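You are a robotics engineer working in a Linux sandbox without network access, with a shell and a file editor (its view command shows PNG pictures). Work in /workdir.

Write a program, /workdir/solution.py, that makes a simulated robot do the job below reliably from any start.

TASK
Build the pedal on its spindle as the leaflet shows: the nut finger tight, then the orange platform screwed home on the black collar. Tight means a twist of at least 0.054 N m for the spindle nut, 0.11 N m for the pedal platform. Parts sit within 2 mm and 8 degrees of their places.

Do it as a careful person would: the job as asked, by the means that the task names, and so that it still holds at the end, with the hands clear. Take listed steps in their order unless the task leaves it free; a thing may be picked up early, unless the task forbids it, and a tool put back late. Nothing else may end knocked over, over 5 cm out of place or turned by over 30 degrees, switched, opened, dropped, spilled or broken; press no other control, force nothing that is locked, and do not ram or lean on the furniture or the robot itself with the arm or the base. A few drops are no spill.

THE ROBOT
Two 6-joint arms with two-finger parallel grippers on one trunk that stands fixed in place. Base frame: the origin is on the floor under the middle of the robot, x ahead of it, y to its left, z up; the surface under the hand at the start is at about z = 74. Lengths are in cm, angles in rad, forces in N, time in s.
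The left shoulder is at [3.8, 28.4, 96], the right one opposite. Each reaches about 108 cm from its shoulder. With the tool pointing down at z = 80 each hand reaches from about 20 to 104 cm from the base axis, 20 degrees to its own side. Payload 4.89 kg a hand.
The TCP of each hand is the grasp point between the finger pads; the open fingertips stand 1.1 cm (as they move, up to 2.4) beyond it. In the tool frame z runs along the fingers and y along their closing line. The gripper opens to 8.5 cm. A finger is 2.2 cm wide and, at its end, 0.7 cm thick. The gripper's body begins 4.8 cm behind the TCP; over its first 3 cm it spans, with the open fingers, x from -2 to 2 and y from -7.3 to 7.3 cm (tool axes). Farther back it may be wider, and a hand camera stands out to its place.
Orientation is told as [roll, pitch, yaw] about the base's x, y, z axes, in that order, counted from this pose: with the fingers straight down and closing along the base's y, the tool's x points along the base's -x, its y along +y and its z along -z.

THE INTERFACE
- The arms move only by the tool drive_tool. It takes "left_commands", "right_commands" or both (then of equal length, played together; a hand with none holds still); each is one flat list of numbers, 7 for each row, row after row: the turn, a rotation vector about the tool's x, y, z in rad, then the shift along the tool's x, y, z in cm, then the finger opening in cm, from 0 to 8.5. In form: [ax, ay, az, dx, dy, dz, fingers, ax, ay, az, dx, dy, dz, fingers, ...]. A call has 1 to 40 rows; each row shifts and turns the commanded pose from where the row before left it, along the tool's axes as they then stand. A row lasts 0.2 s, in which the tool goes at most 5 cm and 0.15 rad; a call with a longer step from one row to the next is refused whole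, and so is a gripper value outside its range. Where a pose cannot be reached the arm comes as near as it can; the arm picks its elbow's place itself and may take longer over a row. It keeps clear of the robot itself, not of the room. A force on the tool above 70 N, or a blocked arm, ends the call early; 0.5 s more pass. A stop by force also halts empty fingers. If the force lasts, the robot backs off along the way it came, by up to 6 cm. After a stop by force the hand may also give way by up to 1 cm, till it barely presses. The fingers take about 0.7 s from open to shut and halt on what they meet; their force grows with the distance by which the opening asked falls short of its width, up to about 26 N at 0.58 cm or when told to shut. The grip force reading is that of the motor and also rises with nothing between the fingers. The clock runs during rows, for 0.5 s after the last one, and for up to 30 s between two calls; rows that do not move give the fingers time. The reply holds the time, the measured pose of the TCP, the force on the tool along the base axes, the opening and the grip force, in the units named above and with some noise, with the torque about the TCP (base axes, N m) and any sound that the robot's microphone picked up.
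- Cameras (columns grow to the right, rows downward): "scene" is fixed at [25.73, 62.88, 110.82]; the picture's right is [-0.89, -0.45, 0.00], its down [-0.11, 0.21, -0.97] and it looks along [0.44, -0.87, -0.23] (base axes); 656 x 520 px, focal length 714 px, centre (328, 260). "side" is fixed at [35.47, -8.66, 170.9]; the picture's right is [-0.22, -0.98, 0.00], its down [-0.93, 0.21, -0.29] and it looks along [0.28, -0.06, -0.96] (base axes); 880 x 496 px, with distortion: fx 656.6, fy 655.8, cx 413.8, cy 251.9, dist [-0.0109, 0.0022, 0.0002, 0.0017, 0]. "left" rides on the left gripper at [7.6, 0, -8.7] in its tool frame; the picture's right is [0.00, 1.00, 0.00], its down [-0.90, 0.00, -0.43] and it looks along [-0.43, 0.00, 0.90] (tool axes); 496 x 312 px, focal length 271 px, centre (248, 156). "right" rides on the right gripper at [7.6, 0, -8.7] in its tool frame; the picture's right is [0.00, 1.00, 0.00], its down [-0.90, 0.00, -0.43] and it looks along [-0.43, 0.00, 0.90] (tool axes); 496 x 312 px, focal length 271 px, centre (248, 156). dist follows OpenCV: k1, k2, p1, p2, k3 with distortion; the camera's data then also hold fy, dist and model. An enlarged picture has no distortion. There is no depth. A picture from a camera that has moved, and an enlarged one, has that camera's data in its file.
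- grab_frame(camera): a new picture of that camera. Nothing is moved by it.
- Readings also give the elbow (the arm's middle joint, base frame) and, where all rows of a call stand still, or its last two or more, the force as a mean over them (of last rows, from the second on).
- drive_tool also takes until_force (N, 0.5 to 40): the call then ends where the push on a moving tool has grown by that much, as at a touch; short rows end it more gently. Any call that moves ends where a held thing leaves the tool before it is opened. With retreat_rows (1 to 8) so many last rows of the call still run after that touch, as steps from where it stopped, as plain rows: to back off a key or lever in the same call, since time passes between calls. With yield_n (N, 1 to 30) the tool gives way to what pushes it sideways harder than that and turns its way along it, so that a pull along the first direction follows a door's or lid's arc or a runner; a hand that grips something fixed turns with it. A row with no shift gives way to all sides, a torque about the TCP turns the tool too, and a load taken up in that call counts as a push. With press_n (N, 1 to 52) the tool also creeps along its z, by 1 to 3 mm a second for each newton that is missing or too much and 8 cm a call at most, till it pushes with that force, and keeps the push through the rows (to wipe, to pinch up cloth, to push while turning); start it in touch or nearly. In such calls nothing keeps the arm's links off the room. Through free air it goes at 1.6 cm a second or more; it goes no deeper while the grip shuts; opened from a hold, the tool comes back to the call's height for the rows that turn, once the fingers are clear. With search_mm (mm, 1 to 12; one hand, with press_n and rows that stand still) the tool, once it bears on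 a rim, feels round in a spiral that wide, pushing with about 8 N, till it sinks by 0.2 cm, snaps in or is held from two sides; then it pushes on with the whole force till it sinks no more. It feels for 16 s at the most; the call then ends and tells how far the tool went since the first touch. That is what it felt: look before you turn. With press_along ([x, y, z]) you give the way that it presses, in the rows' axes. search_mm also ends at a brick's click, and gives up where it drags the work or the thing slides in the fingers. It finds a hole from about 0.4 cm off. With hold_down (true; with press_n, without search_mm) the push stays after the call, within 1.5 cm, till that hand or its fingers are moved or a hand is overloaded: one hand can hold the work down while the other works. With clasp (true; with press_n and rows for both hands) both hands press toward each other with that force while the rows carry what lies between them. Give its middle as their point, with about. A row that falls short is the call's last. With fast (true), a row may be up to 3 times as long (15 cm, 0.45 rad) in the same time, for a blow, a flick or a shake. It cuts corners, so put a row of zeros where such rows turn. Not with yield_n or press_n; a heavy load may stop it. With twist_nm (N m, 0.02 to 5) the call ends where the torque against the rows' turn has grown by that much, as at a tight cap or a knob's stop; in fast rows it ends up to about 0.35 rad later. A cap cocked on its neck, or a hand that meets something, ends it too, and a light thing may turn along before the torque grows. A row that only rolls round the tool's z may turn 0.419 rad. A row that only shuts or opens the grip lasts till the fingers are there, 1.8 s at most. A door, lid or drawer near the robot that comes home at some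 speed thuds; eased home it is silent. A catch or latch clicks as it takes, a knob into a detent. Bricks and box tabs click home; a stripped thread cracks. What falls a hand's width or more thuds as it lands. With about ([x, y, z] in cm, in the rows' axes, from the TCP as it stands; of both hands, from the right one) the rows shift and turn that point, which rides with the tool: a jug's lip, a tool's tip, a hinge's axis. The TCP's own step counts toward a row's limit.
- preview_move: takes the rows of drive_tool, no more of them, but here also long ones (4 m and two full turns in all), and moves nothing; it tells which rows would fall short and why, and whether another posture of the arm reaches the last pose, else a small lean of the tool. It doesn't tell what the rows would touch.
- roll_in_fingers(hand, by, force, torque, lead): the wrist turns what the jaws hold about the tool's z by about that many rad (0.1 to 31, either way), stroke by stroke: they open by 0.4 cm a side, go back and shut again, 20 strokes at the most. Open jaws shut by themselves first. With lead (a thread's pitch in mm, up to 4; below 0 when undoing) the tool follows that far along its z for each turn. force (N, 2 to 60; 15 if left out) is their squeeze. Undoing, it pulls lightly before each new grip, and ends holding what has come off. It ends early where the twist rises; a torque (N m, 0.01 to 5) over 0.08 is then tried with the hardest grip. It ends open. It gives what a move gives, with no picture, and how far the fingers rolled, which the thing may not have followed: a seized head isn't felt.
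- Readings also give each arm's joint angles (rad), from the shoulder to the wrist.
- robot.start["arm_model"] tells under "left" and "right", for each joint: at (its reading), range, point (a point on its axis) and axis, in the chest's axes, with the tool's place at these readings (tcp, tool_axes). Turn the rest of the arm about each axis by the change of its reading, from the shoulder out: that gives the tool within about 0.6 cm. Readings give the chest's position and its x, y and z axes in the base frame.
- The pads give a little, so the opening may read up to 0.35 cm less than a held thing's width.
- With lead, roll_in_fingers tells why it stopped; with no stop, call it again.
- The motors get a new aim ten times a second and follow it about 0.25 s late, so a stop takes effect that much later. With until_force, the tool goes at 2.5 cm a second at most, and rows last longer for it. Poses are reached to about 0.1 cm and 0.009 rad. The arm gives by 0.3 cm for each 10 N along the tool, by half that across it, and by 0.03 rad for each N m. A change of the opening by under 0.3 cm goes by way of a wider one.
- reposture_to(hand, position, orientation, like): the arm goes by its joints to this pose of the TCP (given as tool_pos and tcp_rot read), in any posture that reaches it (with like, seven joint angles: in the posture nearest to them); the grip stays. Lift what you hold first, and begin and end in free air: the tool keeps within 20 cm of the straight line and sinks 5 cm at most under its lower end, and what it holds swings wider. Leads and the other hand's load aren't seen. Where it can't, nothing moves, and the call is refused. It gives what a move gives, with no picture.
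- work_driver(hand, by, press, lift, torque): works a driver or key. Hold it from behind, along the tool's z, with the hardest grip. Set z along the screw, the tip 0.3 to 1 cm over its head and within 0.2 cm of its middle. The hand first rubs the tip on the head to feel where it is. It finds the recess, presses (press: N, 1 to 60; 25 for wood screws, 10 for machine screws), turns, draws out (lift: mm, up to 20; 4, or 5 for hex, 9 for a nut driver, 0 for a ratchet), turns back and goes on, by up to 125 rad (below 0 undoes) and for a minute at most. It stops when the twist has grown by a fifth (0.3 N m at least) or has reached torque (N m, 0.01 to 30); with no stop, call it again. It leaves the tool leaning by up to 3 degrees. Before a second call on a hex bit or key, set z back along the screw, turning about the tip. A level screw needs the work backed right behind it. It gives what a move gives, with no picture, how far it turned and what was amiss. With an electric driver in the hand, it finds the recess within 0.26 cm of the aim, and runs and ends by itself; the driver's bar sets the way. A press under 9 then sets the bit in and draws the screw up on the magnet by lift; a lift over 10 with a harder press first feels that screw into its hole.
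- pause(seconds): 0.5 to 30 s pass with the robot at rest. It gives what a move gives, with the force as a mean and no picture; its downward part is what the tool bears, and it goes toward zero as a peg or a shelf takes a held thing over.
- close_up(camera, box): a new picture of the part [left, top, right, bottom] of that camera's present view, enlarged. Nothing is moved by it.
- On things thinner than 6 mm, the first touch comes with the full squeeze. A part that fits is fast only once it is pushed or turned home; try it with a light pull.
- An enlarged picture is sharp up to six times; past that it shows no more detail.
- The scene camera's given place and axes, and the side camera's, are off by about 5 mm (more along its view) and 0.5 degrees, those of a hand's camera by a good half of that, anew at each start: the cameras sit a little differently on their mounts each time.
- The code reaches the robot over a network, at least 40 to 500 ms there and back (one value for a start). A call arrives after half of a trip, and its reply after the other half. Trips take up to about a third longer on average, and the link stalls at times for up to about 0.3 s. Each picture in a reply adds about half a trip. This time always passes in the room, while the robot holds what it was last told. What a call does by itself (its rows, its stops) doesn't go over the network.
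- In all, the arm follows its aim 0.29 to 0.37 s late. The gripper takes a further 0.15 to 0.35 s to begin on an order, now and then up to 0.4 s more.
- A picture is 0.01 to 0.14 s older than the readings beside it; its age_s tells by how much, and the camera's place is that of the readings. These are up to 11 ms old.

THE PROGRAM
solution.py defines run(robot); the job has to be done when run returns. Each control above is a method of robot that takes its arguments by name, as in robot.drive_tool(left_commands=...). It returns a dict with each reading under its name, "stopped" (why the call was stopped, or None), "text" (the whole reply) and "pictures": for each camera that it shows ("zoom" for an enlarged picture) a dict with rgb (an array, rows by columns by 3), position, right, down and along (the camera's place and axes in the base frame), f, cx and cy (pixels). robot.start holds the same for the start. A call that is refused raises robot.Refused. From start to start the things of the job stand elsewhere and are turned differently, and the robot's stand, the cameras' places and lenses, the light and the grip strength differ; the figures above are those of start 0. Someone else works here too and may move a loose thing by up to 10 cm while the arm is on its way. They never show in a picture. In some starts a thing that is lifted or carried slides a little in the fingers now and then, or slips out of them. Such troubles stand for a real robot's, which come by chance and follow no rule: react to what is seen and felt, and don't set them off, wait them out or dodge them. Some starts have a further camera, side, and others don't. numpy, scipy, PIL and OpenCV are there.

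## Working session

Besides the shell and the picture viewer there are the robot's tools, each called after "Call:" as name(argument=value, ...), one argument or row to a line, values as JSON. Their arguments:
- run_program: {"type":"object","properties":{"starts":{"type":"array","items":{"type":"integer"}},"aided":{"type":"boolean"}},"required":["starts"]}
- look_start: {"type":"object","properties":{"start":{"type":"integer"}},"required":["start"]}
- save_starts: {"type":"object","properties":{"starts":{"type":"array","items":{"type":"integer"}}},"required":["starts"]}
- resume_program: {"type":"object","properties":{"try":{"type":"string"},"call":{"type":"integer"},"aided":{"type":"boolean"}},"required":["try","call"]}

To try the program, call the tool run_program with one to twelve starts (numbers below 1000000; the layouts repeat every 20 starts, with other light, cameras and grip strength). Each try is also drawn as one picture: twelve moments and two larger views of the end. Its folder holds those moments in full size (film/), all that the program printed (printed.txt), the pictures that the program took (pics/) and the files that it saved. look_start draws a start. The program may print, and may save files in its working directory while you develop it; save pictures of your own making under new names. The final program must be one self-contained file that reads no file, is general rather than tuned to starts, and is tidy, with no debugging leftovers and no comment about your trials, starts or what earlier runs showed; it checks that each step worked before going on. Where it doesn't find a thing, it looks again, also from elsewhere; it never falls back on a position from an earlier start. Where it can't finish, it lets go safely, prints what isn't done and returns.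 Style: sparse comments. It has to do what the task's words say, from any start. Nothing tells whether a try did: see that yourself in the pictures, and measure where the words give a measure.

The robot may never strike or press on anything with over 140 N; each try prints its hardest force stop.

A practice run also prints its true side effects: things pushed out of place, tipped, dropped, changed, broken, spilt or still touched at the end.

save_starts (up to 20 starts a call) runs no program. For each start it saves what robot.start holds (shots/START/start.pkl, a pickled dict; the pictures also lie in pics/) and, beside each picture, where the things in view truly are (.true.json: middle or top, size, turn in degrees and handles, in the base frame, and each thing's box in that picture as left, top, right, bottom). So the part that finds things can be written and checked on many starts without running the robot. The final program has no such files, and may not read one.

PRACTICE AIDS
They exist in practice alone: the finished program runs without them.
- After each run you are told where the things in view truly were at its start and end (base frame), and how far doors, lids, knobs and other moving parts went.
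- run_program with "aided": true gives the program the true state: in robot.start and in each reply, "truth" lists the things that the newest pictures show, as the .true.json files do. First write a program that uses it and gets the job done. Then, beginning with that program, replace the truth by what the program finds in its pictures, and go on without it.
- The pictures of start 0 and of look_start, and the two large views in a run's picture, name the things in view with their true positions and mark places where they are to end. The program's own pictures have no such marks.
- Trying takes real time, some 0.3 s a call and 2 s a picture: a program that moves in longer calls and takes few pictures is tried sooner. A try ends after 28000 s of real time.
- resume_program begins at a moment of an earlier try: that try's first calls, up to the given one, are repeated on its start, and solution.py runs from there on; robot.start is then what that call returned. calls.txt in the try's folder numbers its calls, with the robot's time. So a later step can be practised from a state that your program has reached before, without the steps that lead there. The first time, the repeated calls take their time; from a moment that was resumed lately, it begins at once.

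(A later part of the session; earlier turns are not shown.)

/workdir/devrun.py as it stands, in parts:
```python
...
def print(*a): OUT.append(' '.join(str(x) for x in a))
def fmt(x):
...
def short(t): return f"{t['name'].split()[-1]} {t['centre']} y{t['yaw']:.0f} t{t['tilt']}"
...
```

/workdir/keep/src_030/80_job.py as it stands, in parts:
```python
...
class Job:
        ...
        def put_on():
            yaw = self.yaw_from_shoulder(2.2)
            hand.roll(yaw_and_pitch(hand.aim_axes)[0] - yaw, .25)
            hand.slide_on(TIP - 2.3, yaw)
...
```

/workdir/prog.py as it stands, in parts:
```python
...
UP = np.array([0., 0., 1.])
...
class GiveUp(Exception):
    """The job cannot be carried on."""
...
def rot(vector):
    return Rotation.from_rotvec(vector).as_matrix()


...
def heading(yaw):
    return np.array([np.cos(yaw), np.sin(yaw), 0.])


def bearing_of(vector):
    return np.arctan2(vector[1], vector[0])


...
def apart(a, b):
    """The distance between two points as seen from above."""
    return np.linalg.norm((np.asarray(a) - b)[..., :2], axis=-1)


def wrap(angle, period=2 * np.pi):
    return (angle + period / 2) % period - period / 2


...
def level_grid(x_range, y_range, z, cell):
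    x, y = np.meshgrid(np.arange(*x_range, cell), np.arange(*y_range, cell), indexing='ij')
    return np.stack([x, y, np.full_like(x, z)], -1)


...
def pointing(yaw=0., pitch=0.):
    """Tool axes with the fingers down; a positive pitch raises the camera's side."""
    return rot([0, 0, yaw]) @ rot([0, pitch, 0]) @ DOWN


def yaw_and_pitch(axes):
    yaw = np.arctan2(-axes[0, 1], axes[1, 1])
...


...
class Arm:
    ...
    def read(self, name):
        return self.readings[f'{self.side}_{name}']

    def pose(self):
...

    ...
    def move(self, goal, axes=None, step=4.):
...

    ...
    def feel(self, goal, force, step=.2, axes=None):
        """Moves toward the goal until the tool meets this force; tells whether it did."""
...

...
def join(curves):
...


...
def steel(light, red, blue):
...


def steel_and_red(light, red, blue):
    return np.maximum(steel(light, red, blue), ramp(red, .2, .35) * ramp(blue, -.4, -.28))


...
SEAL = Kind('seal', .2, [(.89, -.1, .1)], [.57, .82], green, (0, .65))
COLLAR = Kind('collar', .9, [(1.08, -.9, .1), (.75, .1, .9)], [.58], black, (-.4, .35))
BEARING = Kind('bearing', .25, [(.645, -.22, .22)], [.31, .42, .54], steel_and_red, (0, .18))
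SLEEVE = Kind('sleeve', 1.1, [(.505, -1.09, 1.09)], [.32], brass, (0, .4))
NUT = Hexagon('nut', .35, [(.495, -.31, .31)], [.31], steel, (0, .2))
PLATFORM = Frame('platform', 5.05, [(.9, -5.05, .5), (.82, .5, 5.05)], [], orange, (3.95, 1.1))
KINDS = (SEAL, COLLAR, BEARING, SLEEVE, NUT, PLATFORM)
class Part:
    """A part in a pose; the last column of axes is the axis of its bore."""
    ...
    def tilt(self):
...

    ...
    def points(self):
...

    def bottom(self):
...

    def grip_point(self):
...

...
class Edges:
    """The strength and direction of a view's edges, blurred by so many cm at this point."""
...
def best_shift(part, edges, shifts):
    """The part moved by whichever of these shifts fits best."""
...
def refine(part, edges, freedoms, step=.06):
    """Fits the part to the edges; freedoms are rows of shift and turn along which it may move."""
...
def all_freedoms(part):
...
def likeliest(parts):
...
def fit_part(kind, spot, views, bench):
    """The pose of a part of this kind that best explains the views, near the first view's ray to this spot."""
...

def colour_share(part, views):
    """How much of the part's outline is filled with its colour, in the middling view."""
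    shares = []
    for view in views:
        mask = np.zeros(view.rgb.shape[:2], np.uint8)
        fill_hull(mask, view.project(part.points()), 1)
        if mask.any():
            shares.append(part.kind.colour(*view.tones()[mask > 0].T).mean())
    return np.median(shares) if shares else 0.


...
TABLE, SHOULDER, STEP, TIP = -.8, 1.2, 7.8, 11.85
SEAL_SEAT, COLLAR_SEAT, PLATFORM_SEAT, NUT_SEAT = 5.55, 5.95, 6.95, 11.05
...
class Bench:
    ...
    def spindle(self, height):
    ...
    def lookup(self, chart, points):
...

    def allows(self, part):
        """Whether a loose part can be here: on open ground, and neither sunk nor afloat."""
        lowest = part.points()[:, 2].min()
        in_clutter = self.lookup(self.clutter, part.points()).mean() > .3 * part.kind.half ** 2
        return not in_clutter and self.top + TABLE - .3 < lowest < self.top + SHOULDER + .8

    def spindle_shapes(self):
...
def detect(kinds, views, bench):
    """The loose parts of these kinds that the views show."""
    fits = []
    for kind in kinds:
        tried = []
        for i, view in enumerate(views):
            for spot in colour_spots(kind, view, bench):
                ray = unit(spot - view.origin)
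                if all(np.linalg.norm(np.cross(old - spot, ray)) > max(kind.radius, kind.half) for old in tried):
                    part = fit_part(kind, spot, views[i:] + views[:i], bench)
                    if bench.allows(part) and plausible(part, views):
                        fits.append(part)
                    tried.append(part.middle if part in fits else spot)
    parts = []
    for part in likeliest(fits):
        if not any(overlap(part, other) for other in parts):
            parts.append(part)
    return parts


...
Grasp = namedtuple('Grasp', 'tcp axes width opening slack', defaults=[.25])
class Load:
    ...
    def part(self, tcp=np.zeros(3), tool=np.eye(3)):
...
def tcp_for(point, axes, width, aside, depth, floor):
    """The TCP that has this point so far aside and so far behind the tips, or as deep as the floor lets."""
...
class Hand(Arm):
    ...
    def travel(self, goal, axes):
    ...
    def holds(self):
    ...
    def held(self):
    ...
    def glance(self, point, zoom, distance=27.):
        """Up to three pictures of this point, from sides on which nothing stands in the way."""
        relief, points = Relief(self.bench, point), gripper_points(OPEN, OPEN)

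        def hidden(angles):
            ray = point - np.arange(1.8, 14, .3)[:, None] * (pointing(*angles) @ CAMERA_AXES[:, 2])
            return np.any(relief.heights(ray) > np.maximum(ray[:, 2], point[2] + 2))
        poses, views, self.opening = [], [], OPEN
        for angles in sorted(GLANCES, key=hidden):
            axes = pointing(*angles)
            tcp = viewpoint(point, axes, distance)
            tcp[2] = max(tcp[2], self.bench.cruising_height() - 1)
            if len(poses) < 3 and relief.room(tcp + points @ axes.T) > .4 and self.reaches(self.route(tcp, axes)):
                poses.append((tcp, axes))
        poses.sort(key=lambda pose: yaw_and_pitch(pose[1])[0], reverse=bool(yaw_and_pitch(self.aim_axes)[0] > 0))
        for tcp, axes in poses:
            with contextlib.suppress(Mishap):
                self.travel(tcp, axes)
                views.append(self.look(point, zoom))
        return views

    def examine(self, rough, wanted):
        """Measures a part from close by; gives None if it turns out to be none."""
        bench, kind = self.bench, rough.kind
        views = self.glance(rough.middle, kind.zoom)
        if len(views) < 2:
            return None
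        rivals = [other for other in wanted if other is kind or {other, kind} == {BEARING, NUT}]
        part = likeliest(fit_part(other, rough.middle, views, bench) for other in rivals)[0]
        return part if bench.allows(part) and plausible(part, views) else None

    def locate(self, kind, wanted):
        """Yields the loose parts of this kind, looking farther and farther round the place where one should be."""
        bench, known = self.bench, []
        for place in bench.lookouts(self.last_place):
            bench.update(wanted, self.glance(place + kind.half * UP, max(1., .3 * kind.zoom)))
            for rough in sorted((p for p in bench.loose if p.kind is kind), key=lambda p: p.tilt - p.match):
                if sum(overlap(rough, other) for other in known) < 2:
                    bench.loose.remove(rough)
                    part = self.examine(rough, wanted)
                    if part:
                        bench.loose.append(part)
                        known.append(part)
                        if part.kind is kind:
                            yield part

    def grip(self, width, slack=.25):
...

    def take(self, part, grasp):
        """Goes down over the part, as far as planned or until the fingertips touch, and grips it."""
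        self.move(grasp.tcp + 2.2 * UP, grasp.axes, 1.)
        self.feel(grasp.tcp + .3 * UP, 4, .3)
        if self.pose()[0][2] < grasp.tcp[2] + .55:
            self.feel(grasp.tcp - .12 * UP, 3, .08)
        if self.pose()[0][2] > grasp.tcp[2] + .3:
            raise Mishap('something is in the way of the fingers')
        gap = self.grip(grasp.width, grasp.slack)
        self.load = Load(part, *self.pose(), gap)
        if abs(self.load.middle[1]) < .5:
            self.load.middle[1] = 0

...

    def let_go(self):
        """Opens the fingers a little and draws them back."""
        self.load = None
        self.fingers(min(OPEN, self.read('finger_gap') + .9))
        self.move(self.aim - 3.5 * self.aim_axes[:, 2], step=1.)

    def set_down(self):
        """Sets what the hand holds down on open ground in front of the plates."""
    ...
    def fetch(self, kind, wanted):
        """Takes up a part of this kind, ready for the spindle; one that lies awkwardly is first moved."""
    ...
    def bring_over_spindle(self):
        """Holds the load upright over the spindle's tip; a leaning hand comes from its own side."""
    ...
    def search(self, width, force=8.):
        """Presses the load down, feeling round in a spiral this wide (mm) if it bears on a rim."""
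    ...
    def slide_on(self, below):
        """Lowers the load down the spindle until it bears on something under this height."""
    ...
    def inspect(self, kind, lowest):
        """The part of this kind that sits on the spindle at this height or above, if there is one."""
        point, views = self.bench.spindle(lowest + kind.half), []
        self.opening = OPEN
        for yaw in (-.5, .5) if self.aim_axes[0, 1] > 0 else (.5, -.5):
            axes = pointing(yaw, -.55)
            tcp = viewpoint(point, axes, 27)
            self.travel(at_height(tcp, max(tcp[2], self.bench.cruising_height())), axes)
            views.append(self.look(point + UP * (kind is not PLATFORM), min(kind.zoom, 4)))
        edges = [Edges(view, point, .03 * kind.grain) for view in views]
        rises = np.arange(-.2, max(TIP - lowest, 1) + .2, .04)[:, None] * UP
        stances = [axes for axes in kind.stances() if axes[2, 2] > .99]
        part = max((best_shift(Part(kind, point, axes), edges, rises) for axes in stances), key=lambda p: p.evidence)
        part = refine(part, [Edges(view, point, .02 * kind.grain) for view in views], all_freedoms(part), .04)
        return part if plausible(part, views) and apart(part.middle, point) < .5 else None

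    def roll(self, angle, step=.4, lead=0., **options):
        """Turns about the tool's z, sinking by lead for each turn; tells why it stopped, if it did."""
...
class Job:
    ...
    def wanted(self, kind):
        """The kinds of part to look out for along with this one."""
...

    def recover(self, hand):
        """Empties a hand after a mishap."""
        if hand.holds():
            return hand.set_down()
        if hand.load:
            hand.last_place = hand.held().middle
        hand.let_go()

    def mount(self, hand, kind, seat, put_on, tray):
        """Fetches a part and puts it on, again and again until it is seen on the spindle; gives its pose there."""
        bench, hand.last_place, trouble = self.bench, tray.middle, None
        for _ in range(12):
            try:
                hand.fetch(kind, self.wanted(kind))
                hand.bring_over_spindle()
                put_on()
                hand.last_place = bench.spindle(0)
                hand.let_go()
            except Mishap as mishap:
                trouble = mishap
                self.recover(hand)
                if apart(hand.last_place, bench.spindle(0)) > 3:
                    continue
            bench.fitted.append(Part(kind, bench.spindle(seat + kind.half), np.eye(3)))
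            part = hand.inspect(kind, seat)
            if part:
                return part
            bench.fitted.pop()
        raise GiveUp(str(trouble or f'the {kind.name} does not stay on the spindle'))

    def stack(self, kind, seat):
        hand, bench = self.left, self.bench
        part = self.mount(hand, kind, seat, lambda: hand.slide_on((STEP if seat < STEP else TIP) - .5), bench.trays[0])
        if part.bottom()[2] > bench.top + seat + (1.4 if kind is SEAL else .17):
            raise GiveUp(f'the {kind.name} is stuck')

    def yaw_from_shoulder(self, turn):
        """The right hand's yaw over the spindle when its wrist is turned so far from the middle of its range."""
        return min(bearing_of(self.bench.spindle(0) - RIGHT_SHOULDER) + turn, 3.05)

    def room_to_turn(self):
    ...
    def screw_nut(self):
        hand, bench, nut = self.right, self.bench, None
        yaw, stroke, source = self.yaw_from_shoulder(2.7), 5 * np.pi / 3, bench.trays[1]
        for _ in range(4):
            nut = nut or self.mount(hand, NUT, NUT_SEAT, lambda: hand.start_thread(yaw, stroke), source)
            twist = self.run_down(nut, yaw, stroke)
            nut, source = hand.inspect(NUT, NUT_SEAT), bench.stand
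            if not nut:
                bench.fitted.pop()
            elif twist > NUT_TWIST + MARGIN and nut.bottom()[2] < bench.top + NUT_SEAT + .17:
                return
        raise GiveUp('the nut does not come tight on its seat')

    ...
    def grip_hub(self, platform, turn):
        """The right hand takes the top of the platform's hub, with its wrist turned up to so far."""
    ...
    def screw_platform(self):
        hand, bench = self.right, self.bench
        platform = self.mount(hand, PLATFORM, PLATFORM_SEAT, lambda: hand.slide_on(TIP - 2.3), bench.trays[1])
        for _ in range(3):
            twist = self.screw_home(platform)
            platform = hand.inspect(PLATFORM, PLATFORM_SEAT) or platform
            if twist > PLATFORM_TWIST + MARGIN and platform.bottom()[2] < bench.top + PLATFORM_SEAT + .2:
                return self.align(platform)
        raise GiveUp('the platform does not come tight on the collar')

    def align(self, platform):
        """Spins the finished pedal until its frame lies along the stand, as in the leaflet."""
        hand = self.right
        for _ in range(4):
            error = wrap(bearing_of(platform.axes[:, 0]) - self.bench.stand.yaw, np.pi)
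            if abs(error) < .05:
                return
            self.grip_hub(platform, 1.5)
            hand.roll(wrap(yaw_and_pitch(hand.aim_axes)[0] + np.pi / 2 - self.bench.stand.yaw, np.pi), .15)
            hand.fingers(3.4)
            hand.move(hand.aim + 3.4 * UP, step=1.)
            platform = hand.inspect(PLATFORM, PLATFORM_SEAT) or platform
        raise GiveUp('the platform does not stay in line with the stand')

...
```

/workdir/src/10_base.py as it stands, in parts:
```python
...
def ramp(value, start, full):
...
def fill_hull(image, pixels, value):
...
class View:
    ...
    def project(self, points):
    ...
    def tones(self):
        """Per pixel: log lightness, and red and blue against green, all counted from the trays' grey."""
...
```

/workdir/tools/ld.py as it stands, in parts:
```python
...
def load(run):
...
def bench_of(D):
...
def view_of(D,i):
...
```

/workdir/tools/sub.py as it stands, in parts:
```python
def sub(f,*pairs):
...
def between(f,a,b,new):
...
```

```bash
cd /workdir; cat > tools/t_red.py <<'EOF'
"""red share of bearings, and of nuts fitted as bearings"""
import sys,re,glob,os; sys.path.insert(0,'/workdir/tools')
from ld import *
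from devrun import fmt,short
from multiprocessing import Pool
def red(light, red, blue): return ramp(red, .2, .35) * ramp(blue, -.4, -.28)
def share(part,views,cue):
    out=[]
    for view in views:
        mask=np.zeros(view.rgb.shape[:2],np.uint8); fill_hull(mask,view.project(part.points()),1)
        if mask.any(): out.append(cue(*view.tones()[mask>0].T).mean())
    return np.round(out,2).tolist()
def one(run):
    D=load(run); b=bench_of(D); out=[]
    for l in open(f'/workdir/runs/{run}/trace.txt'):
        m=re.search(r'examine\(<(bearing|nut) (\[.*?\]) tilt(\d+).*pic(\d+)',l)
        if not m: continue
        i=int(m.group(4)); vs=[view_of(D,j) for j in range(i-2,i+1) if 'examine' in D['log'][j]['tag']]
        spot=np.array(eval(m.group(2)))
        tr=[t for t in vs[-1].truth or [] if np.linalg.norm(t['centre']-spot)<1]
        name=short(tr[0]) if tr else 'none'
        if 'bearing' in name and tr[0]['tilt']<3 and abs(spot[2]-76.25)<.2 and np.random.rand()<.7: continue
        p=fit_part(BEARING,spot,vs,b); q=fit_part(NUT,spot,vs,b)
        out.append(f"{name[:44]:44} {run} {i} B t{np.degrees(p.tilt):.0f} m{p.match:.2f} e{p.evidence:.1f} red{share(p,vs,red)} N t{np.degrees(q.tilt):.0f} m{q.match:.2f} e{q.evidence:.1f} red{share(q,vs,red)}")
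    return out
if __name__=='__main__':
    runs=[os.path.basename(d) for pre in sys.argv[1:] for d in glob.glob(f'/workdir/runs/{pre}_start*')]
    print('\n'.join(sorted(sum(Pool(2).map(one,runs),[]))))
EOF
time python tools/t_red.py 029 030 020 2>&1 | cut -c1-170 > /tmp/red.txt; wc -l /tmp/red.txt; grep -v "^nut" /tmp/red.txt | awk 'NR%2==0' | head -60; grep "^nut" /tmp/red.txt | awk 'NR%2==0'
```

```text
127 /tmp/red.txt
bearing [50.1, 6.9, 74.2] y156 t180          030_start5 68 B t0 m0.70 e7.0 red[0.27000001072883606, 0.2800000011920929, 0.25999999046325684] N t10 m0.61 e3.1 red[0.330000
bearing [50.2, 13.8, 74.2] y79 t0            020_start14 64 B t0 m0.73 e7.5 red[0.23999999463558197, 0.2800000011920929, 0.25999999046325684] N t0 m0.57 e2.8 red[0.310000
bearing [55.3, -0.1, 74.2] y-57 t180         030_start0 114 B t0 m0.74 e7.6 red[0.27000001072883606, 0.2800000011920929, 0.27000001072883606] N t15 m0.64 e3.4 red[0.33000
bearing [56.7, 4.8, 75.0] y2 t180            030_start2 64 B t0 m0.75 e7.8 red[0.2800000011920929, 0.28999999165534973, 0.27000001072883606] N t16 m0.61 e3.1 red[0.370000
bearing [57.3, 5.2, 74.2] y165 t0            030_start5 75 B t0 m0.74 e7.6 red[0.25999999046325684, 0.2800000011920929, 0.27000001072883606] N t0 m0.55 e2.7 red[0.3199999
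bearing [58.2, 11.5, 76.2] y-90 t0           030_start16 73 B t0 m0.77 e8.0 red[0.25999999046325684, 0.2800000011920929, 0.27000001072883606] N t0 m0.55 e2.7 red[0.349999
bearing [58.3, 4.4, 75.0] y16 t180           030_start7 77 B t0 m0.75 e7.6 red[0.27000001072883606, 0.28999999165534973, 0.2800000011920929] N t25 m0.60 e3.1 red[0.360000
bearing [58.8, 12.8, 75.0] y-92 t0           020_start10 35 B t0 m0.73 e7.4 red[0.27000001072883606, 0.2800000011920929, 0.23999999463558197] N t0 m0.56 e2.8 red[0.330000
bearing [58.8, 17.6, 75.0] y-93 t0           029_start8 46 B t0 m0.71 e7.2 red[0.2199999988079071, 0.27000001072883606, 0.25] N t0 m0.53 e2.6 red[0.25, 0.3100000023841858
bearing [58.8, 17.9, 75.0] y-94 t0           030_start5 52 B t0 m0.72 e7.3 red[0.25999999046325684, 0.27000001072883606, 0.23999999463558197] N t0 m0.57 e2.9 red[0.310000
bearing [59.4, 2.3, 75.0] y-90 t0            029_start2 43 B t0 m0.75 e7.6 red[0.27000001072883606, 0.28999999165534973, 0.27000001072883606] N t19 m0.60 e3.1 red[0.37000
bearing [59.4, 6.0, 74.2] y93 t180           020_start6 44 B t0 m0.73 e7.4 red[0.25999999046325684, 0.2800000011920929, 0.25] N t0 m0.56 e2.8 red[0.33000001311302185, 0.3
bearing [59.5, 12.0, 75.0] y-87 t0           029_start3 43 B t0 m0.70 e7.0 red[0.27000001072883606, 0.2800000011920929, 0.25999999046325684] N t23 m0.61 e3.2 red[0.360000
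bearing [59.5, 12.1, 75.0] y-84 t0           020_start1 35 B t0 m0.75 e7.7 red[0.27000001072883606, 0.2800000011920929, 0.25] N t20 m0.62 e3.2 red[0.36000001430511475, 0.
bearing [61.2, 21.2, 75.0] y-90 t0           029_start8 71 B t0 m0.72 e7.2 red[0.25, 0.27000001072883606, 0.25999999046325684] N t0 m0.55 e2.7 red[0.3100000023841858, 0.3
bearing [61.8, 5.1, 74.2] y-96 t0            030_start13 93 B t0 m0.73 e7.4 red[0.2800000011920929, 0.28999999165534973, 0.25999999046325684] N t0 m0.57 e2.9 red[0.300000
bearing [62.4, 16.9, 75.0] y-92 t0           029_start3 61 B t0 m0.72 e7.2 red[0.2800000011920929, 0.28999999165534973, 0.25999999046325684] N t25 m0.60 e3.1 red[0.370000
bearing [63.1, 5.9, 75.0] y-180 t180         030_start5 61 B t0 m0.76 e7.9 red[0.25, 0.27000001072883606, 0.27000001072883606] N t0 m0.57 e2.8 red[0.2800000011920929, 0.3
bearing [63.2, 23.0, 75.0] y-104 t0          029_start17 43 B t0 m0.75 e7.7 red[0.25999999046325684, 0.27000001072883606, 0.25] N t15 m0.64 e3.3 red[0.3400000035762787, 0
bearing [63.3, 11.6, 75.0] y126 t180         030_start3 141 B t0 m0.76 e7.8 red[0.25999999046325684, 0.28999999165534973, 0.2800000011920929] N t13 m0.62 e3.2 red[0.31999
bearing [63.9, 17.0, 75.0] y-85 t0           029_start13 61 B t0 m0.76 e7.9 red[0.25, 0.28999999165534973, 0.2800000011920929] N t10 m0.62 e3.2 red[0.3400000035762787, 0.
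bearing [65.6, 17.3, 74.2] y-43 t0           030_start17 87 B t0 m0.74 e7.5 red[0.25, 0.2800000011920929, 0.25999999046325684] N t0 m0.56 e2.8 red[0.2800000011920929, 0.3
bearing [66.3, 21.1, 75.0] y-77 t0           020_start8 38 B t0 m0.77 e7.9 red[0.25, 0.27000001072883606, 0.25] N t15 m0.63 e3.3 red[0.33000001311302185, 0.36000001430511
bearing [66.3, 9.5, 75.0] y-84 t0            030_start16 93 B t0 m0.75 e7.7 red[0.27000001072883606, 0.2800000011920929, 0.27000001072883606] N t0 m0.55 e2.7 red[0.330000
bearing [66.9, 1.0, 75.0] y-82 t0            029_start0 45 B t0 m0.75 e7.7 red[0.27000001072883606, 0.2800000011920929, 0.25999999046325684] N t26 m0.62 e3.3 red[0.349999
bearing [66.9, 15.8, 75.0] y-85 t0           020_start1 53 B t0 m0.76 e7.8 red[0.25, 0.2800000011920929, 0.27000001072883606] N t25 m0.61 e3.1 red[0.3199999928474426, 0.4
bearing [67.1, 16.0, 75.5] y-65 t58          020_start18 53 B t57 m0.67 e6.2 red[0.3799999952316284, 0.4000000059604645, 0.25999999046325684] N t56 m0.52 e2.3 red[0.40999
bearing [67.2, 15.7, 75.0] y-85 t0           030_start16 80 B t0 m0.75 e7.7 red[0.27000001072883606, 0.2800000011920929, 0.25999999046325684] N t0 m0.54 e2.6 red[0.340000
bearing [68.0, 16.6, 76.2] y-92 t0           020_start15 74 B t0 m0.77 e8.0 red[0.23999999463558197, 0.2800000011920929, 0.25999999046325684] N t0 m0.55 e2.7 red[0.289999
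bearing [68.1, 10.4, 75.0] y-88 t0           029_start7 61 B t0 m0.67 e6.5 red[0.23999999463558197, 0.30000001192092896, 0.27000001072883606] N t0 m0.51 e2.4 red[0.25, 0.
bearing [68.1, 15.3, 75.0] y-81 t0           020_start10 53 B t0 m0.72 e7.3 red[0.25999999046325684, 0.2800000011920929, 0.25] N t0 m0.53 e2.5 red[0.30000001192092896, 0.
bearing [68.4, 6.1, 75.0] y-99 t0            020_start11 68 B t0 m0.74 e7.6 red[0.27000001072883606, 0.2800000011920929, 0.27000001072883606] N t15 m0.63 e3.2 red[0.33000
bearing [71.5, 25.3, 75.0] y-94 t0           029_start17 61 B t0 m0.76 e7.8 red[0.25, 0.2800000011920929, 0.27000001072883606] N t24 m0.62 e3.3 red[0.3199999928474426, 0.
bearing [72.1, 21.8, 75.0] y-86 t0           020_start12 35 B t0 m0.76 e7.8 red[0.2800000011920929, 0.2800000011920929, 0.25] N t13 m0.60 e3.1 red[0.3400000035762787, 0.3
bearing [72.1, 21.8, 75.0] y-86 t0           030_start12 82 B t0 m0.76 e7.9 red[0.25999999046325684, 0.2800000011920929, 0.2800000011920929] N t16 m0.61 e3.1 red[0.370000
bearing [73.0, 23.0, 75.0] y-147 t180        029_start12 74 B t0 m0.76 e7.9 red[0.25999999046325684, 0.2800000011920929, 0.2800000011920929] N t18 m0.61 e3.2 red[0.360000
bearing [73.0, 5.2, 75.0] y-80 t0            029_start0 63 B t0 m0.74 e7.6 red[0.28999999165534973, 0.28999999165534973, 0.25999999046325684] N t10 m0.61 e3.2 red[0.36000
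bearing [73.5, 23.2, 75.0] y7 t180           030_start12 89 B t0 m0.77 e8.0 red[0.25999999046325684, 0.2800000011920929, 0.2800000011920929] N t12 m0.62 e3.2 red[0.340000
bearing [76.3, 21.5, 75.0] y-84 t0           029_start12 61 B t0 m0.72 e7.3 red[0.2800000011920929, 0.2800000011920929, 0.25999999046325684] N t15 m0.63 e3.3 red[0.360000
none                                         020_start14 54 B t70 m0.63 e5.5 red[0.0, 0.0, 0.0] N t70 m0.42 e1.4 red[0.0, 0.0, 0.0]
none                                         030_start3 157 B t0 m0.76 e7.8 red[0.27000001072883606, 0.28999999165534973, 0.2800000011920929] N t16 m0.63 e3.3 red[0.36000
nut [50.1, -25.5, 74.3] y-90 t0              030_start2 112 B t0 m0.41 e2.9 red[0.0, 0.0, 0.0] N t0 m0.61 e3.1 red[0.0, 0.0, 0.0]
nut [50.2, -12.5, 74.3] y-150 t0             029_start5 77 B t0 m0.43 e3.2 red[0.0, 0.0, 0.0] N t0 m0.57 e2.8 red[0.0, 0.0, 0.0]
nut [50.2, -18.0, 74.3] y-89 t0              029_start3 77 B t0 m0.41 e3.0 red[0.0, 0.0, 0.0] N t0 m0.61 e3.1 red[0.0, 0.0, 0.0]
nut [50.2, -18.0, 74.3] y-90 t0              030_start3 173 B t0 m0.42 e3.1 red[0.0, 0.0, 0.0] N t0 m0.60 e3.0 red[0.0, 0.0, 0.0]
nut [50.2, -23.0, 74.3] y-90 t0              030_start7 134 B t19 m0.47 e3.6 red[0.0, 0.0, 0.0] N t0 m0.59 e3.0 red[0.0, 0.0, 0.0]
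nut [50.3, -17.9, 74.3] y-90 t0              030_start16 141 B t0 m0.43 e3.2 red[0.0, 0.0, 0.0] N t0 m0.59 e3.0 red[0.0, 0.0, 0.0]
nut [52.8, -15.0, 74.3] y-90 t0              030_start3 180 B t0 m0.41 e2.9 red[0.0, 0.0, 0.0] N t0 m0.59 e2.9 red[0.0, 0.0, 0.0]
nut [53.0, -16.9, 74.3] y-91 t0              030_start7 141 B t0 m0.42 e3.1 red[0.0, 0.0, 0.0] N t0 m0.60 e3.0 red[0.0, 0.0, 0.0]
nut [55.2, -6.5, 74.3] y-90 t0               030_start17 142 B t0 m0.43 e3.2 red[0.0, 0.0, 0.0] N t0 m0.60 e3.1 red[0.0, 0.0, 0.0]
nut [55.5, -6.8, 74.3] y-90 t0               030_start17 149 B t19 m0.47 e3.6 red[0.0, 0.0, 0.0] N t0 m0.60 e3.0 red[0.0, 0.0, 0.0]
nut [58.7, -11.9, 75.1] y-102 t0             029_start5 70 B t0 m0.44 e3.3 red[0.0, 0.0, 0.0] N t0 m0.60 e3.1 red[0.0, 0.0, 0.0]
nut [59.8, -20.9, 75.1] y-90 t0              030_start13 141 B t0 m0.43 e3.2 red[0.0, 0.0, 0.0] N t0 m0.62 e3.2 red[0.0, 0.0, 0.0]
nut [59.9, -20.9, 75.1] y-91 t0              030_start13 134 B t0 m0.42 e3.1 red[0.0, 0.0, 0.0] N t0 m0.62 e3.2 red[0.0, 0.0, 0.0]
nut [60.2, -12.9, 74.3] y-90 t0              030_start12 153 B t0 m0.43 e3.3 red[0.0, 0.0, 0.0] N t0 m0.60 e3.0 red[0.0, 0.0, 0.0]
nut [60.6, -25.6, 75.1] y-66 t0              029_start2 70 B t17 m0.41 e2.8 red[0.0, 0.0, 0.0] N t0 m0.61 e3.2 red[0.0, 0.0, 0.0]
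nut [61.9, -24.8, 75.1] y-82 t0              029_start7 70 B t0 m0.41 e2.9 red[0.0, 0.0, 0.0] N t0 m0.59 e3.0 red[0.0, 0.0, 0.0]
nut [62.8, -18.1, 75.1] y-75 t0              029_start3 70 B t0 m0.41 e2.9 red[0.0, 0.0, 0.0] N t0 m0.60 e3.1 red[0.0, 0.0, 0.0]
nut [63.6, -19.5, 75.1] y-90 t0              029_start16 70 B t0 m0.42 e3.0 red[0.0, 0.0, 0.0] N t0 m0.61 e3.1 red[0.0, 0.0, 0.0]
nut [64.6, -29.1, 75.1] y-90 t0              030_start0 130 B t0 m0.41 e2.9 red[0.0, 0.0, 0.0] N t0 m0.58 e2.9 red[0.0, 0.0, 0.0]
nut [64.7, -29.0, 75.1] y-90 t0              030_start0 123 B t21 m0.46 e3.4 red[0.0, 0.0, 0.0] N t0 m0.60 e3.0 red[0.0, 0.0, 0.0]
nut [66.3, -6.6, 75.1] y-68 t0               030_start17 135 B t0 m0.41 e3.0 red[0.0, 0.0, 0.0] N t0 m0.61 e3.2 red[0.0, 0.0, 0.0]
nut [72.7, -12.9, 75.1] y-81 t0              029_start12 83 B t0 m0.41 e3.0 red[0.0, 0.0, 0.0] N t0 m0.60 e3.0 red[0.0, 0.0, 0.0]
real	0m47.584s
user	1m27.458s
sys	0m2.629s
```

```bash
cd /workdir; grep -E "pic5[0-7]" runs/020_start14/trace.txt | cut -c1-330; cat tools/pics.py | head -30; python tools/pics.py 020_start14 /tmp/a.png 3 1 52:55
```

```text
n200 t329   l.examine(<bearing [73.3, 4.64, 75.32] tilt54 yaw0 m0.58 e2.8>, [bearing, nut, platform]) -> None | at [70.89, 7.84, 91.09] d[0.05, 0.05, 0.06] F[0.4, 0.4, -0.5] Tz-0.01 gap8.52/0.0 pic54
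n209 t339   l.examine(<bearing [68.28, 15.22, 75.46] tilt90 yaw103 m0.47 e3.4>, [bearing, nut, platform]) -> <bearing [68.23, 15.2, 75.46] tilt90 yaw104 m0.48 e3.3> | at [65.79, 12.17, 91.09] d[-0.01, 0.05, -0.04] F[0.6, 0.4, 0.4] Tz-0.01 gap8.52/0.1 pic57 TRUE bearing [68.2, 15.2, 75.4] y-166 t90
# usage: pics.py run out cols scale [tagfilter|a:b]
import sys; sys.path.insert(0,'/workdir/tools')
import pickle,cv2
from mont import mont
D=pickle.load(open(f'/workdir/runs/{sys.argv[1]}/log.pkl','rb'))['log']
sel=sys.argv[5] if len(sys.argv)>5 else ''
I=list(enumerate(D))
if ':' in sel: a,b=sel.split(':'); I=I[int(a or 0):int(b) if b else None]
elif sel: I=[(i,p) for i,p in I if any(w in p['tag'] for w in sel.split(','))]
ims=[]
for i,p in I:
    im=p['rgb'][:,:,::-1].copy()
    if im.shape[1]!=496: im=cv2.resize(im,None,fx=312/im.shape[0],fy=312/im.shape[0],interpolation=cv2.INTER_AREA)
    cv2.putText(im,f"{i} {p['cam']} {p['tag']} n{p['n']}",(3,16),0,.55,(0,255,255),1); ims.append(im)
mont(ims,sys.argv[2],int(sys.argv[3]),float(sys.argv[4]))
```

View /tmp/a.png

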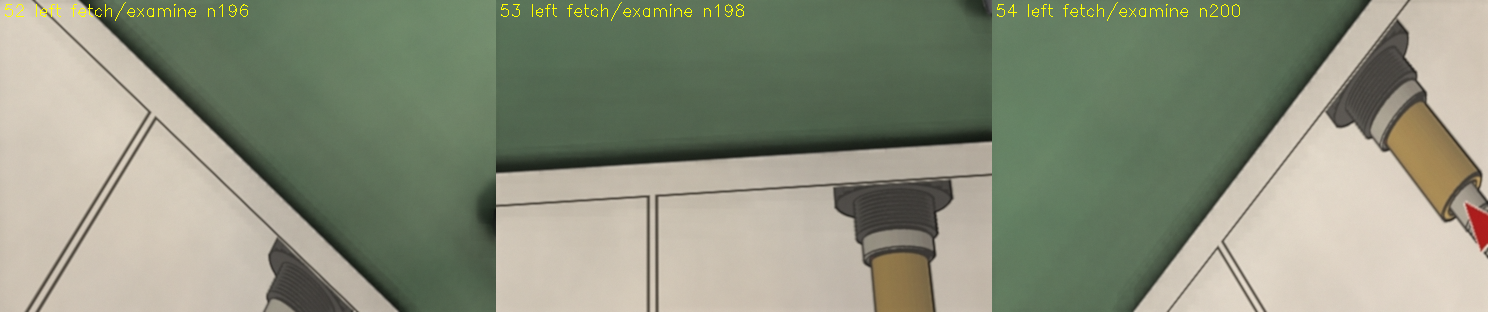

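```bash
cd /workdir; grep "^bearing" /tmp/red.txt | grep -vE " B t0 " | sed -E 's/([0-9]\.[0-9]{2})[0-9]+/\1/g' | cut -c1-150; cat > tools/t_red2.py <<'EOF'
import sys,re,glob,os; sys.path.insert(0,'/workdir/tools')
from t_red import *
for run in ['025_start0','025_start1','025_start2','025_start3','025_start5','025_start12','020_start14']:
    D=load(run)
    for l in open(f'/workdir/runs/{run}/trace.txt'):
        m=re.search(r'inspect\((bearing|nut), .*?-> <\w+ (\[.*?\]).*pic(\d+)',l)
        if m:
            i=int(m.group(3)); vs=[view_of(D,j) for j in (i-1,i)]
            p=Part(BEARING if m.group(1)=='bearing' else NUT,eval(m.group(2)),np.eye(3))
            print(run,m.group(1),[round(x,2) for x in share(p,vs,red)],end='; ')
    print()
EOF
python tools/t_red2.py
```

```text
bearing [45.6, 14.1, 74.7] y149 t90          029_start8 95 B t90 m0.54 e4.1 red[0.01, 0.07, 0.15] N t90 m0.36 e1.0 red[0.01
bearing [62.4, 6.2, 74.7] y-91 t90           030_start3 150 B t90 m0.52 e3.7 red[0.10, 0.15, 0.07] N t90 m0.35 e1.0 red[0.10
bearing [67.0, 1.1, 75.5] y-141 t90          030_start0 107 B t90 m0.58 e4.5 red[0.02, 0.10, 0.18] N t90 m0.32 e0.8 red[0.02
bearing [67.1, 16.0, 75.5] y-65 t58          020_start18 53 B t57 m0.67 e6.2 red[0.37, 0.40, 0.25] N t56 m0.52 e2.3 red[0.40
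bearing [68.2, 15.2, 75.4] y-166 t90         020_start14 57 B t90 m0.48 e3.3 red[0.14, 0.01, 0.12] N t90 m0.30 e0.7 red[0.15
025_start0 bearing [0.19, 0.18]; 025_start0 bearing [0.18, 0.19]; 025_start0 nut [0.0, 0.0]; 025_start0 nut [0.01, 0.0]; 
025_start1 bearing [0.18, 0.18]; 025_start1 bearing [0.18, 0.18]; 025_start1 nut [0.0, 0.0]; 025_start1 nut [0.01, 0.01]; 
025_start2 bearing [0.18, 0.19]; 025_start2 bearing [0.19, 0.19]; 025_start2 nut [0.0, 0.01]; 025_start2 nut [0.03, 0.01]; 
025_start3 bearing [0.17, 0.18]; 025_start3 bearing [0.19, 0.18]; 025_start3 nut [0.0, 0.0]; 025_start3 nut [0.01, 0.02]; 
025_start5 bearing [0.18, 0.17]; 025_start5 bearing [0.18, 0.17]; 025_start5 nut [0.0, 0.0]; 025_start5 nut [0.01, 0.0]; 
025_start12 bearing [0.19, 0.19]; 025_start12 bearing [0.19, 0.19]; 025_start12 nut [0.0, 0.0]; 025_start12 nut [0.02, 0.01]; 
020_start14 bearing [0.18, 0.18]; 020_start14 bearing [0.18, 0.18]; 
```

```bash
cd /workdir; cp -r src keep/src_033; cat tools/sub.py; cat > /tmp/e1.py <<'EOF'
import sys; sys.path.insert(0,'/workdir/tools')
from sub import *
f='/workdir/src/40_parts.py'
sub(f,('''def steel_and_red(light, red, blue):
    return np.maximum(steel(light, red, blue), ramp(red, .2, .35) * ramp(blue, -.4, -.28))
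''','''def crimson(light, red, blue):
    return ramp(red, .2, .35) * ramp(blue, -.4, -.28)


def steel_and_crimson(*tones):
    return np.maximum(steel(*tones), crimson(*tones))
'''),('steel_and_red, (0','steel_and_crimson, (0'))
s=open(f).read()
s=s[:s.index('def colour_share(')]+'''def fit_on_spindle(kind, base, rise, views):
    """The pose of a part whose lower end is at this point or up to so far above; one with a wide bore may hang askew."""
    coarse, fine = ([Edges(view, base, blur * kind.grain) for view in views] for blur in (.03, .02))
    stances = [axes for axes in kind.stances() if axes[2, 2] > .99]

    def fit(leans, sideways, spacing, edges):
        shifts = (sideways.reshape(-1, 1, 3) + np.arange(-.2, rise + .2, spacing)[:, None] * UP).reshape(-1, 3)
        guesses = (Part(kind, base + kind.half * lean[:, 2], lean @ axes) for lean in leans for axes in stances)
        return likeliest(best_shift(guess, edges, shifts) for guess in guesses)
    part = fit([np.eye(3)], np.zeros(3), .04, coarse)[0]
    part = refine(part, fine, all_freedoms(part), .04)
    if kind.radius < .8 or part.match > .42 and part.erect:
        return part
    leans = [np.eye(3)] + [rot(tilt * heading(yaw)) for tilt in (.2, .4, .6) for yaw in np.arange(8) * np.pi / 4]
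    blurred = [Edges(view, base, .06 * kind.grain) for view in views]
    guesses = fit(leans, level_grid((-.25, .3), (-.25, .3), 0, .1 * kind.grain), .1 * kind.grain, blurred)[:6]
    guesses = likeliest(refine(guess, blurred, all_freedoms(guess), .1 * kind.grain) for guess in guesses)[:3]
    return likeliest([part] + [refine(guess, fine, all_freedoms(guess), .04 * kind.grain) for guess in guesses])[0]


def colour_shares(part, views, colour):
    """How much of the part's outline is filled with this colour, in each view."""
    for view in views:
        mask = np.zeros(view.rgb.shape[:2], np.uint8)
        fill_hull(mask, view.project(part.points()), 1)
        yield colour(*view.tones()[mask > 0].T).mean() if mask.any() else 0.


def plausible(part, views):
    return part.match > .3 and np.median([*colour_shares(part, views, part.kind.colour)]) > .2

'''
open(f,'w').write(s)

f='/workdir/src/50_bench.py'
sub(f,('''    def allows(self, part):
        """Whether a loose part can be here: on open ground, and neither sunk nor afloat."""
        lowest = part.points()[:, 2].min()
        in_clutter = self.lookup(self.clutter, part.points()).mean() > .3 * part.kind.half ** 2
        return not in_clutter and self.top + TABLE - .3 < lowest < self.top + SHOULDER + .8
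''','''    def accepts(self, part, views):
        """Whether a loose part looks right and can be here: on open ground, and neither sunk nor afloat."""
        lowest = part.points()[:, 2].min()
        in_clutter = self.lookup(self.clutter, part.points()).mean() > .3 * part.kind.half ** 2
        if in_clutter or not TABLE - .3 < lowest - self.top < SHOULDER + .8 or not plausible(part, views):
            return False
        return part.kind is not BEARING or max(colour_shares(part, views, crimson)) > .04
'''),('if bench.allows(part) and plausible(part, views):','if bench.accepts(part, views):'))

f='/workdir/src/70_hand.py'
between(f,'    def examine(','    def locate(','''    def examine(self, rough):
        """Measures a part from close by; gives None if it turns out to be none."""
        views = self.glance(rough.middle, rough.kind.zoom)
        if len(views) < 2:
            return None
        part = fit_part(rough.kind, rough.middle, views, self.bench)
        return part if self.bench.accepts(part, views) else None

''')
sub(f,('''                    part = self.examine(rough, wanted)
                    if part:
                        bench.loose.append(part)
                        known.append(part)
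                        if part.kind is kind:
                            yield part
''','''                    if part := self.examine(rough):
                        bench.loose.append(part)
                        known.append(part)
                        yield part
'''),
('''    def take(self, part, grasp):
        """Goes down over the part, as far as planned or until the fingertips touch, and grips it."""
        self.move(grasp.tcp + 2.2 * UP, grasp.axes, 1.)
        self.feel(grasp.tcp + .3 * UP, 4, .3)
        if self.pose()[0][2] < grasp.tcp[2] + .55:
            self.feel(grasp.tcp - .12 * UP, 3, .08)
''','''    def take(self, part, grasp, back=UP):
        """Goes down over the part, as far as planned or until the fingertips touch, and grips it."""
        self.move(grasp.tcp + 2.2 * back, grasp.axes, 1.)
        self.feel(grasp.tcp + .3 * back, 4, .3)
        if self.pose()[0][2] < grasp.tcp[2] + .55:
            self.feel(grasp.tcp - .12 * back, 3, .08)
'''),
('''    def let_go(self):''','''    def retake(self, part):
        """Grips a part that has got stuck on the spindle, in line with its own axis."""
        kind, axis = part.kind, part.axes[:, 2]
        yaw = wrap(bearing_of(part.axes[:, 0]) + np.pi / 2 if kind.flats else bearing_of(axis), np.pi)
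        axes = rot(np.cross(UP, axis)) @ pointing(yaw)
        tcp = tcp_for(part.grip_point(), axes, kind.width, 0, kind.grip_depth, self.bench.top)
        self.opening = kind.width + 1.4
        self.travel(tcp + 4 * axis, axes)
        self.take(part, Grasp(tcp, axes, kind.width, self.opening), axis)

    def let_go(self):'''),
('''        edges = [Edges(view, point, .03 * kind.grain) for view in views]
        rises = np.arange(-.2, max(TIP - lowest, 1) + .2, .04)[:, None] * UP
        stances = [axes for axes in kind.stances() if axes[2, 2] > .99]
        part = max((best_shift(Part(kind, point, axes), edges, rises) for axes in stances), key=lambda p: p.evidence)
        part = refine(part, [Edges(view, point, .02 * kind.grain) for view in views], all_freedoms(part), .04)
        return part if plausible(part, views) and apart(part.middle, point) < .5 else None
''','''        part = fit_on_spindle(kind, self.bench.spindle(lowest), max(TIP - lowest, 1), views)
        return part if plausible(part, views) and apart(part.bottom(), point) < .8 else None
'''))

f='/workdir/src/80_job.py'
between(f,'    def recover(','    def yaw_from_shoulder(','''    def recover(self, hand):
        """Empties a hand after a mishap."""
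        for _ in range(3):
            with contextlib.suppress(Mishap):
                if hand.holds():
                    return hand.set_down()
        if hand.load:
            hand.last_place = hand.held().middle
        hand.let_go()

    def mount(self, hand, kind, seat, slack, put_on, tray):
        """Fetches a part and puts it on, again and again until it is seen near its seat; gives its pose there."""
        bench, below, part, trouble = self.bench, self.bench.fitted, None, None
        hand.last_place = tray.middle
        for _ in range(12):
            try:
                if part:
                    hand.retake(part)
                else:
                    hand.fetch(kind, self.wanted(kind))
                    hand.bring_over_spindle()
                put_on()
                hand.last_place = bench.spindle(0)
                hand.let_go()
            except Mishap as mishap:
                trouble = mishap
                self.recover(hand)
                if not part and apart(hand.last_place, bench.spindle(0)) > 3:
                    continue
            bench.fitted = below + [Part(kind, bench.spindle(TIP + kind.half), np.eye(3))]
            part = hand.inspect(kind, seat)
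            bench.fitted = below + [part] if part else below
            if part and part.bottom()[2] < bench.top + seat + slack:
                return part
        raise GiveUp(str(trouble or f'the {kind.name} does not go home on the spindle'))

    def stack(self, kind, seat):
        hand, rim = self.left, STEP if seat < STEP else TIP
        self.mount(hand, kind, seat, 1.4 if kind is SEAL else .17, lambda: hand.slide_on(rim - .5), self.bench.trays[0])

''')
sub(f,('self.mount(hand, NUT, NUT_SEAT, lambda','self.mount(hand, NUT, NUT_SEAT, np.inf, lambda'),
('self.mount(hand, PLATFORM, PLATFORM_SEAT, lambda','self.mount(hand, PLATFORM, PLATFORM_SEAT, 1., lambda'),
('''            self.grip_hub(platform, 1.5)
            hand.roll(wrap(yaw_and_pitch(hand.aim_axes)[0] + np.pi / 2 - self.bench.stand.yaw, np.pi), .15)
''','''            with contextlib.suppress(Mishap):
                self.grip_hub(platform, 1.5)
                hand.roll(wrap(yaw_and_pitch(hand.aim_axes)[0] + np.pi / 2 - self.bench.stand.yaw, np.pi), .15)
'''))
EOF
python /tmp/e1.py && sh tools/build.sh; cat tools/build.sh; awk 'length>120{print FILENAME": "FNR}' prog.py; python -m pyflakes prog.py 2>&1 | head
```

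```text
def sub(f,*pairs):
    f='/workdir/'+f; s=open(f).read()
    for a,b in pairs:
        assert a in s,(f,a); s=s.replace(a,b)
    open(f,'w').write(s)
def between(f,a,b,new):
    f='/workdir/'+f; s=open(f).read(); i=s.index(a); j=s.index(b,i) if b else len(s)
    open(f,'w').write(s[:i]+new+s[j:])
#!/bin/sh
cd /workdir; cat src/*.py > prog.py
python3.13: No module named pyflakesTraceback (most recent call last):
  File "/tmp/e1.py", line 4, in <module>
    sub(f,('''def steel_and_red(light, red, blue):
    ~~~^^^^^^^^^^^^^^^^^^^^^^^^^^^^^^^^^^^^^^^^^^^
        return np.maximum(steel(light, red, blue), ramp(red, .2, .35) * ramp(blue, -.4, -.28))
        ^^^^^^^^^^^^^^^^^^^^^^^^^^^^^^^^^^^^^^^^^^^^^^^^^^^^^^^^^^^^^^^^^^^^^^^^^^^^^^^^^^^^^^
    ...<5 lines>...
        return np.maximum(steel(*tones), crimson(*tones))
        ^^^^^^^^^^^^^^^^^^^^^^^^^^^^^^^^^^^^^^^^^^^^^^^^^
    '''),('steel_and_red, (0','steel_and_crimson, (0'))
    ^^^^^^^^^^^^^^^^^^^^^^^^^^^^^^^^^^^^^^^^^^^^^^^^^^^
  File "/workdir/tools/sub.py", line 2, in sub
    f='/workdir/'+f; s=open(f).read()
                       ~~~~^^^
FileNotFoundError: [Errno 2] No such file or directory: '/workdir//workdir/src/40_parts.py'
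```

```bash
cd /workdir; sed -i "s#f='/workdir/src#f='src#" /tmp/e1.py; python /tmp/e1.py && sh tools/build.sh; awk 'length>120{print FILENAME": "FNR}' prog.py
cat > tools/t_insp.py <<'EOF'
"""refits all inspect views"""
import sys,re,glob,os,time; sys.path.insert(0,'/workdir/tools')
from ld import *
from devrun import fmt,short
from multiprocessing import Pool
def one(run):
    D=load(run); b=bench_of(D); out=[]
    for l in open(f'/workdir/runs/{run}/trace.txt'):
        m=re.search(r'inspect\((\w+), ([\d.]+)\) -> (None|<.*?>).*pic(\d+)',l)
        if not m: continue
        kind=[k for k in KINDS if k.name==m.group(1)][0]; low=float(m.group(2)); i=int(m.group(4))
        vs=[view_of(D,j) for j in (i-1,i)]; t=time.process_time()
        p=fit_on_spindle(kind,b.spindle(low),max(TIP-low,1),vs); t=time.process_time()-t
        ok=plausible(p,vs) and apart(p.bottom(),b.spindle(0))<.8
        tr=[q for q in vs[-1].truth or [] if kind.name in q['name'] and apart(np.array(q['centre']),b.spindle(0))<2.5 and q['centre'][2]>b.top+low]
        if (m.group(3)=='None')!=(not ok) or bool(tr)!=bool(ok) or t>1.5 or not ok or p.tilt>.12:
            out.append(f"{run} {i} was {m.group(3)[:12]} now {ok} {fmt(p)} col{np.median([*colour_shares(p,vs,kind.colour)]):.2f} {t:.1f}s | {short(tr[0]) if tr else ''}")
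    return out
if __name__=='__main__':
    runs=[os.path.basename(d) for pre in sys.argv[1:] for d in glob.glob(f'/workdir/runs/{pre}_start*')]
    print('\n'.join(sum(Pool(2).map(one,runs),[])))
EOF
time python tools/t_insp.py 025 029 030 031 032
```

```text
prog.py: 741
025_start5 80 was <nut [64.17, now True <nut [64.18, 3.01, 86.3] tilt7 yaw29 m0.42 e1.6> col0.50 0.1s | nut [64.2, 3.0, 86.2] y25 t0
029_start8 49 was None now False <bearing [64.16, 2.99, 86.75] tilt5 yaw-0 m0.08 e-1.5> col0.84 0.0s | 
030_start16 44 was None now False <collar [63.84, -2.22, 81.5] tilt51 yaw-17 m0.19 e-0.3> col0.00 1.0s | 
030_start5 37 was None now False <collar [63.88, 2.82, 81.46] tilt52 yaw-18 m0.20 e0.0> col0.00 0.9s | 
030_start5 55 was None now False <bearing [64.26, 3.08, 86.31] tilt6 yaw-0 m0.08 e-1.6> col0.62 0.0s | 
030_start13 80 was None now False <bearing [64.15, -1.97, 86.36] tilt2 yaw0 m0.09 e-1.4> col0.90 0.0s | 
030_start2 138 was <platform [6 now True <platform [64.27, -11.97, 87.18] tilt0 yaw90 m0.53 e31.8> col0.86 0.2s | 
030_start3 42 was <seal [64.18 now True <seal [64.18, -2.0, 80.75] tilt7 yaw-0 m0.49 e4.6> col0.52 0.0s | seal [64.2, -2.0, 80.7] y-63 t7
030_start3 144 was None now False <bearing [64.14, -2.02, 86.32] tilt7 yaw0 m0.04 e-1.9> col0.96 0.0s | 
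030_start0 44 was <seal [69.15 now True <seal [69.15, -11.97, 80.87] tilt8 yaw-0 m0.47 e4.2> col0.52 0.0s | seal [69.2, -12.0, 80.8] y-134 t8
030_start12 28 was None now False <seal [74.16, 3.04, 80.36] tilt6 yaw-0 m0.26 e0.9> col0.00 1.0s | 
030_start12 60 was None now False <collar [74.28, 3.11, 81.03] tilt55 yaw-1 m0.16 e-0.6> col0.00 1.1s | 
030_start12 108 was None now False <sleeve [74.24, 3.0, 84.17] tilt5 yaw0 m0.11 e-0.8> col0.00 0.1s | 
030_start12 172 was None now False <platform [70.96, 2.77, 88.23] tilt36 yaw2 m0.13 e-6.4> col0.02 6.0s | 
030_start7 28 was None now True <seal [64.26, -7.11, 82.61] tilt25 yaw4 m0.52 e5.0> col0.64 0.9s | seal [64.3, -7.1, 82.6] y-117 t25
030_start7 96 was None now False <sleeve [64.2, -6.94, 87.11] tilt2 yaw0 m0.06 e-1.4> col0.00 0.0s | 
031_start9 109 was None now False <platform [65.01, -11.59, 88.79] tilt12 yaw72 m0.19 e-0.5> col0.03 5.1s | 
031_start9 120 was None now False <platform [67.02, -12.2, 86.7] tilt38 yaw106 m0.16 e-3.8> col0.06 6.1s | 
031_start5 93 was None now False <platform [66.77, 2.83, 86.71] tilt32 yaw150 m0.16 e-3.9> col0.07 6.2s | 
031_start2 118 was None now False <platform [61.48, -11.88, 89.21] tilt53 yaw2 m0.28 e3.9> col0.00 6.4s | 
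032_start16 71 was None now False <platform [60.93, -2.22, 84.53] tilt35 yaw154 m0.13 e-4.7> col0.09 7.3s | 
032_start2 48 was None now False <platform [61.67, -11.69, 88.37] tilt53 yaw-1 m0.38 e14.5> col0.00 7.3s | 
032_start9 30 was None now False <platform [62.26, -11.8, 85.67] tilt48 yaw1 m0.38 e14.9> col0.00 7.4s | 
032_start9 41 was None now False <platform [61.91, -11.84, 85.89] tilt49 yaw1 m0.50 e22.1> col0.00 6.9s | 
032_start9 84 was <platform [6 now True <platform [64.27, -12.25, 85.71] tilt7 yaw44 m0.56 e37.3> col0.72 0.3s | platform [64.2, -12.3, 85.7] y134 t6
032_start9 86 was None now False <platform [62.45, -11.43, 85.2] tilt50 yaw2 m0.39 e11.4> col0.00 7.0s | 
032_start9 97 was None now False <platform [61.65, -12.0, 86.06] tilt49 yaw1 m0.39 e16.1> col0.00 6.9s | 
032_start14 42 was None now False <platform [65.83, -3.74, 89.11] tilt21 yaw105 m0.12 e-5.8> col0.05 7.2s | 
032_start14 69 was <platform [6 now True <platform [64.24, -2.33, 85.63] tilt7 yaw61 m0.53 e32.0> col0.76 7.1s | platform [64.2, -2.3, 85.7] y151 t6
032_start17 49 was None now True <platform [69.15, 8.37, 85.6] tilt7 yaw84 m0.53 e31.6> col0.78 6.7s | platform [69.1, 8.3, 85.7] y-6 t7
032_start5 30 was None now True <platform [64.26, 3.41, 85.63] tilt7 yaw89 m0.50 e28.7> col0.82 5.0s | platform [64.2, 3.4, 85.7] y-1 t7
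real	1m53.636s
user	2m56.922s
sys	0m3.367s
```

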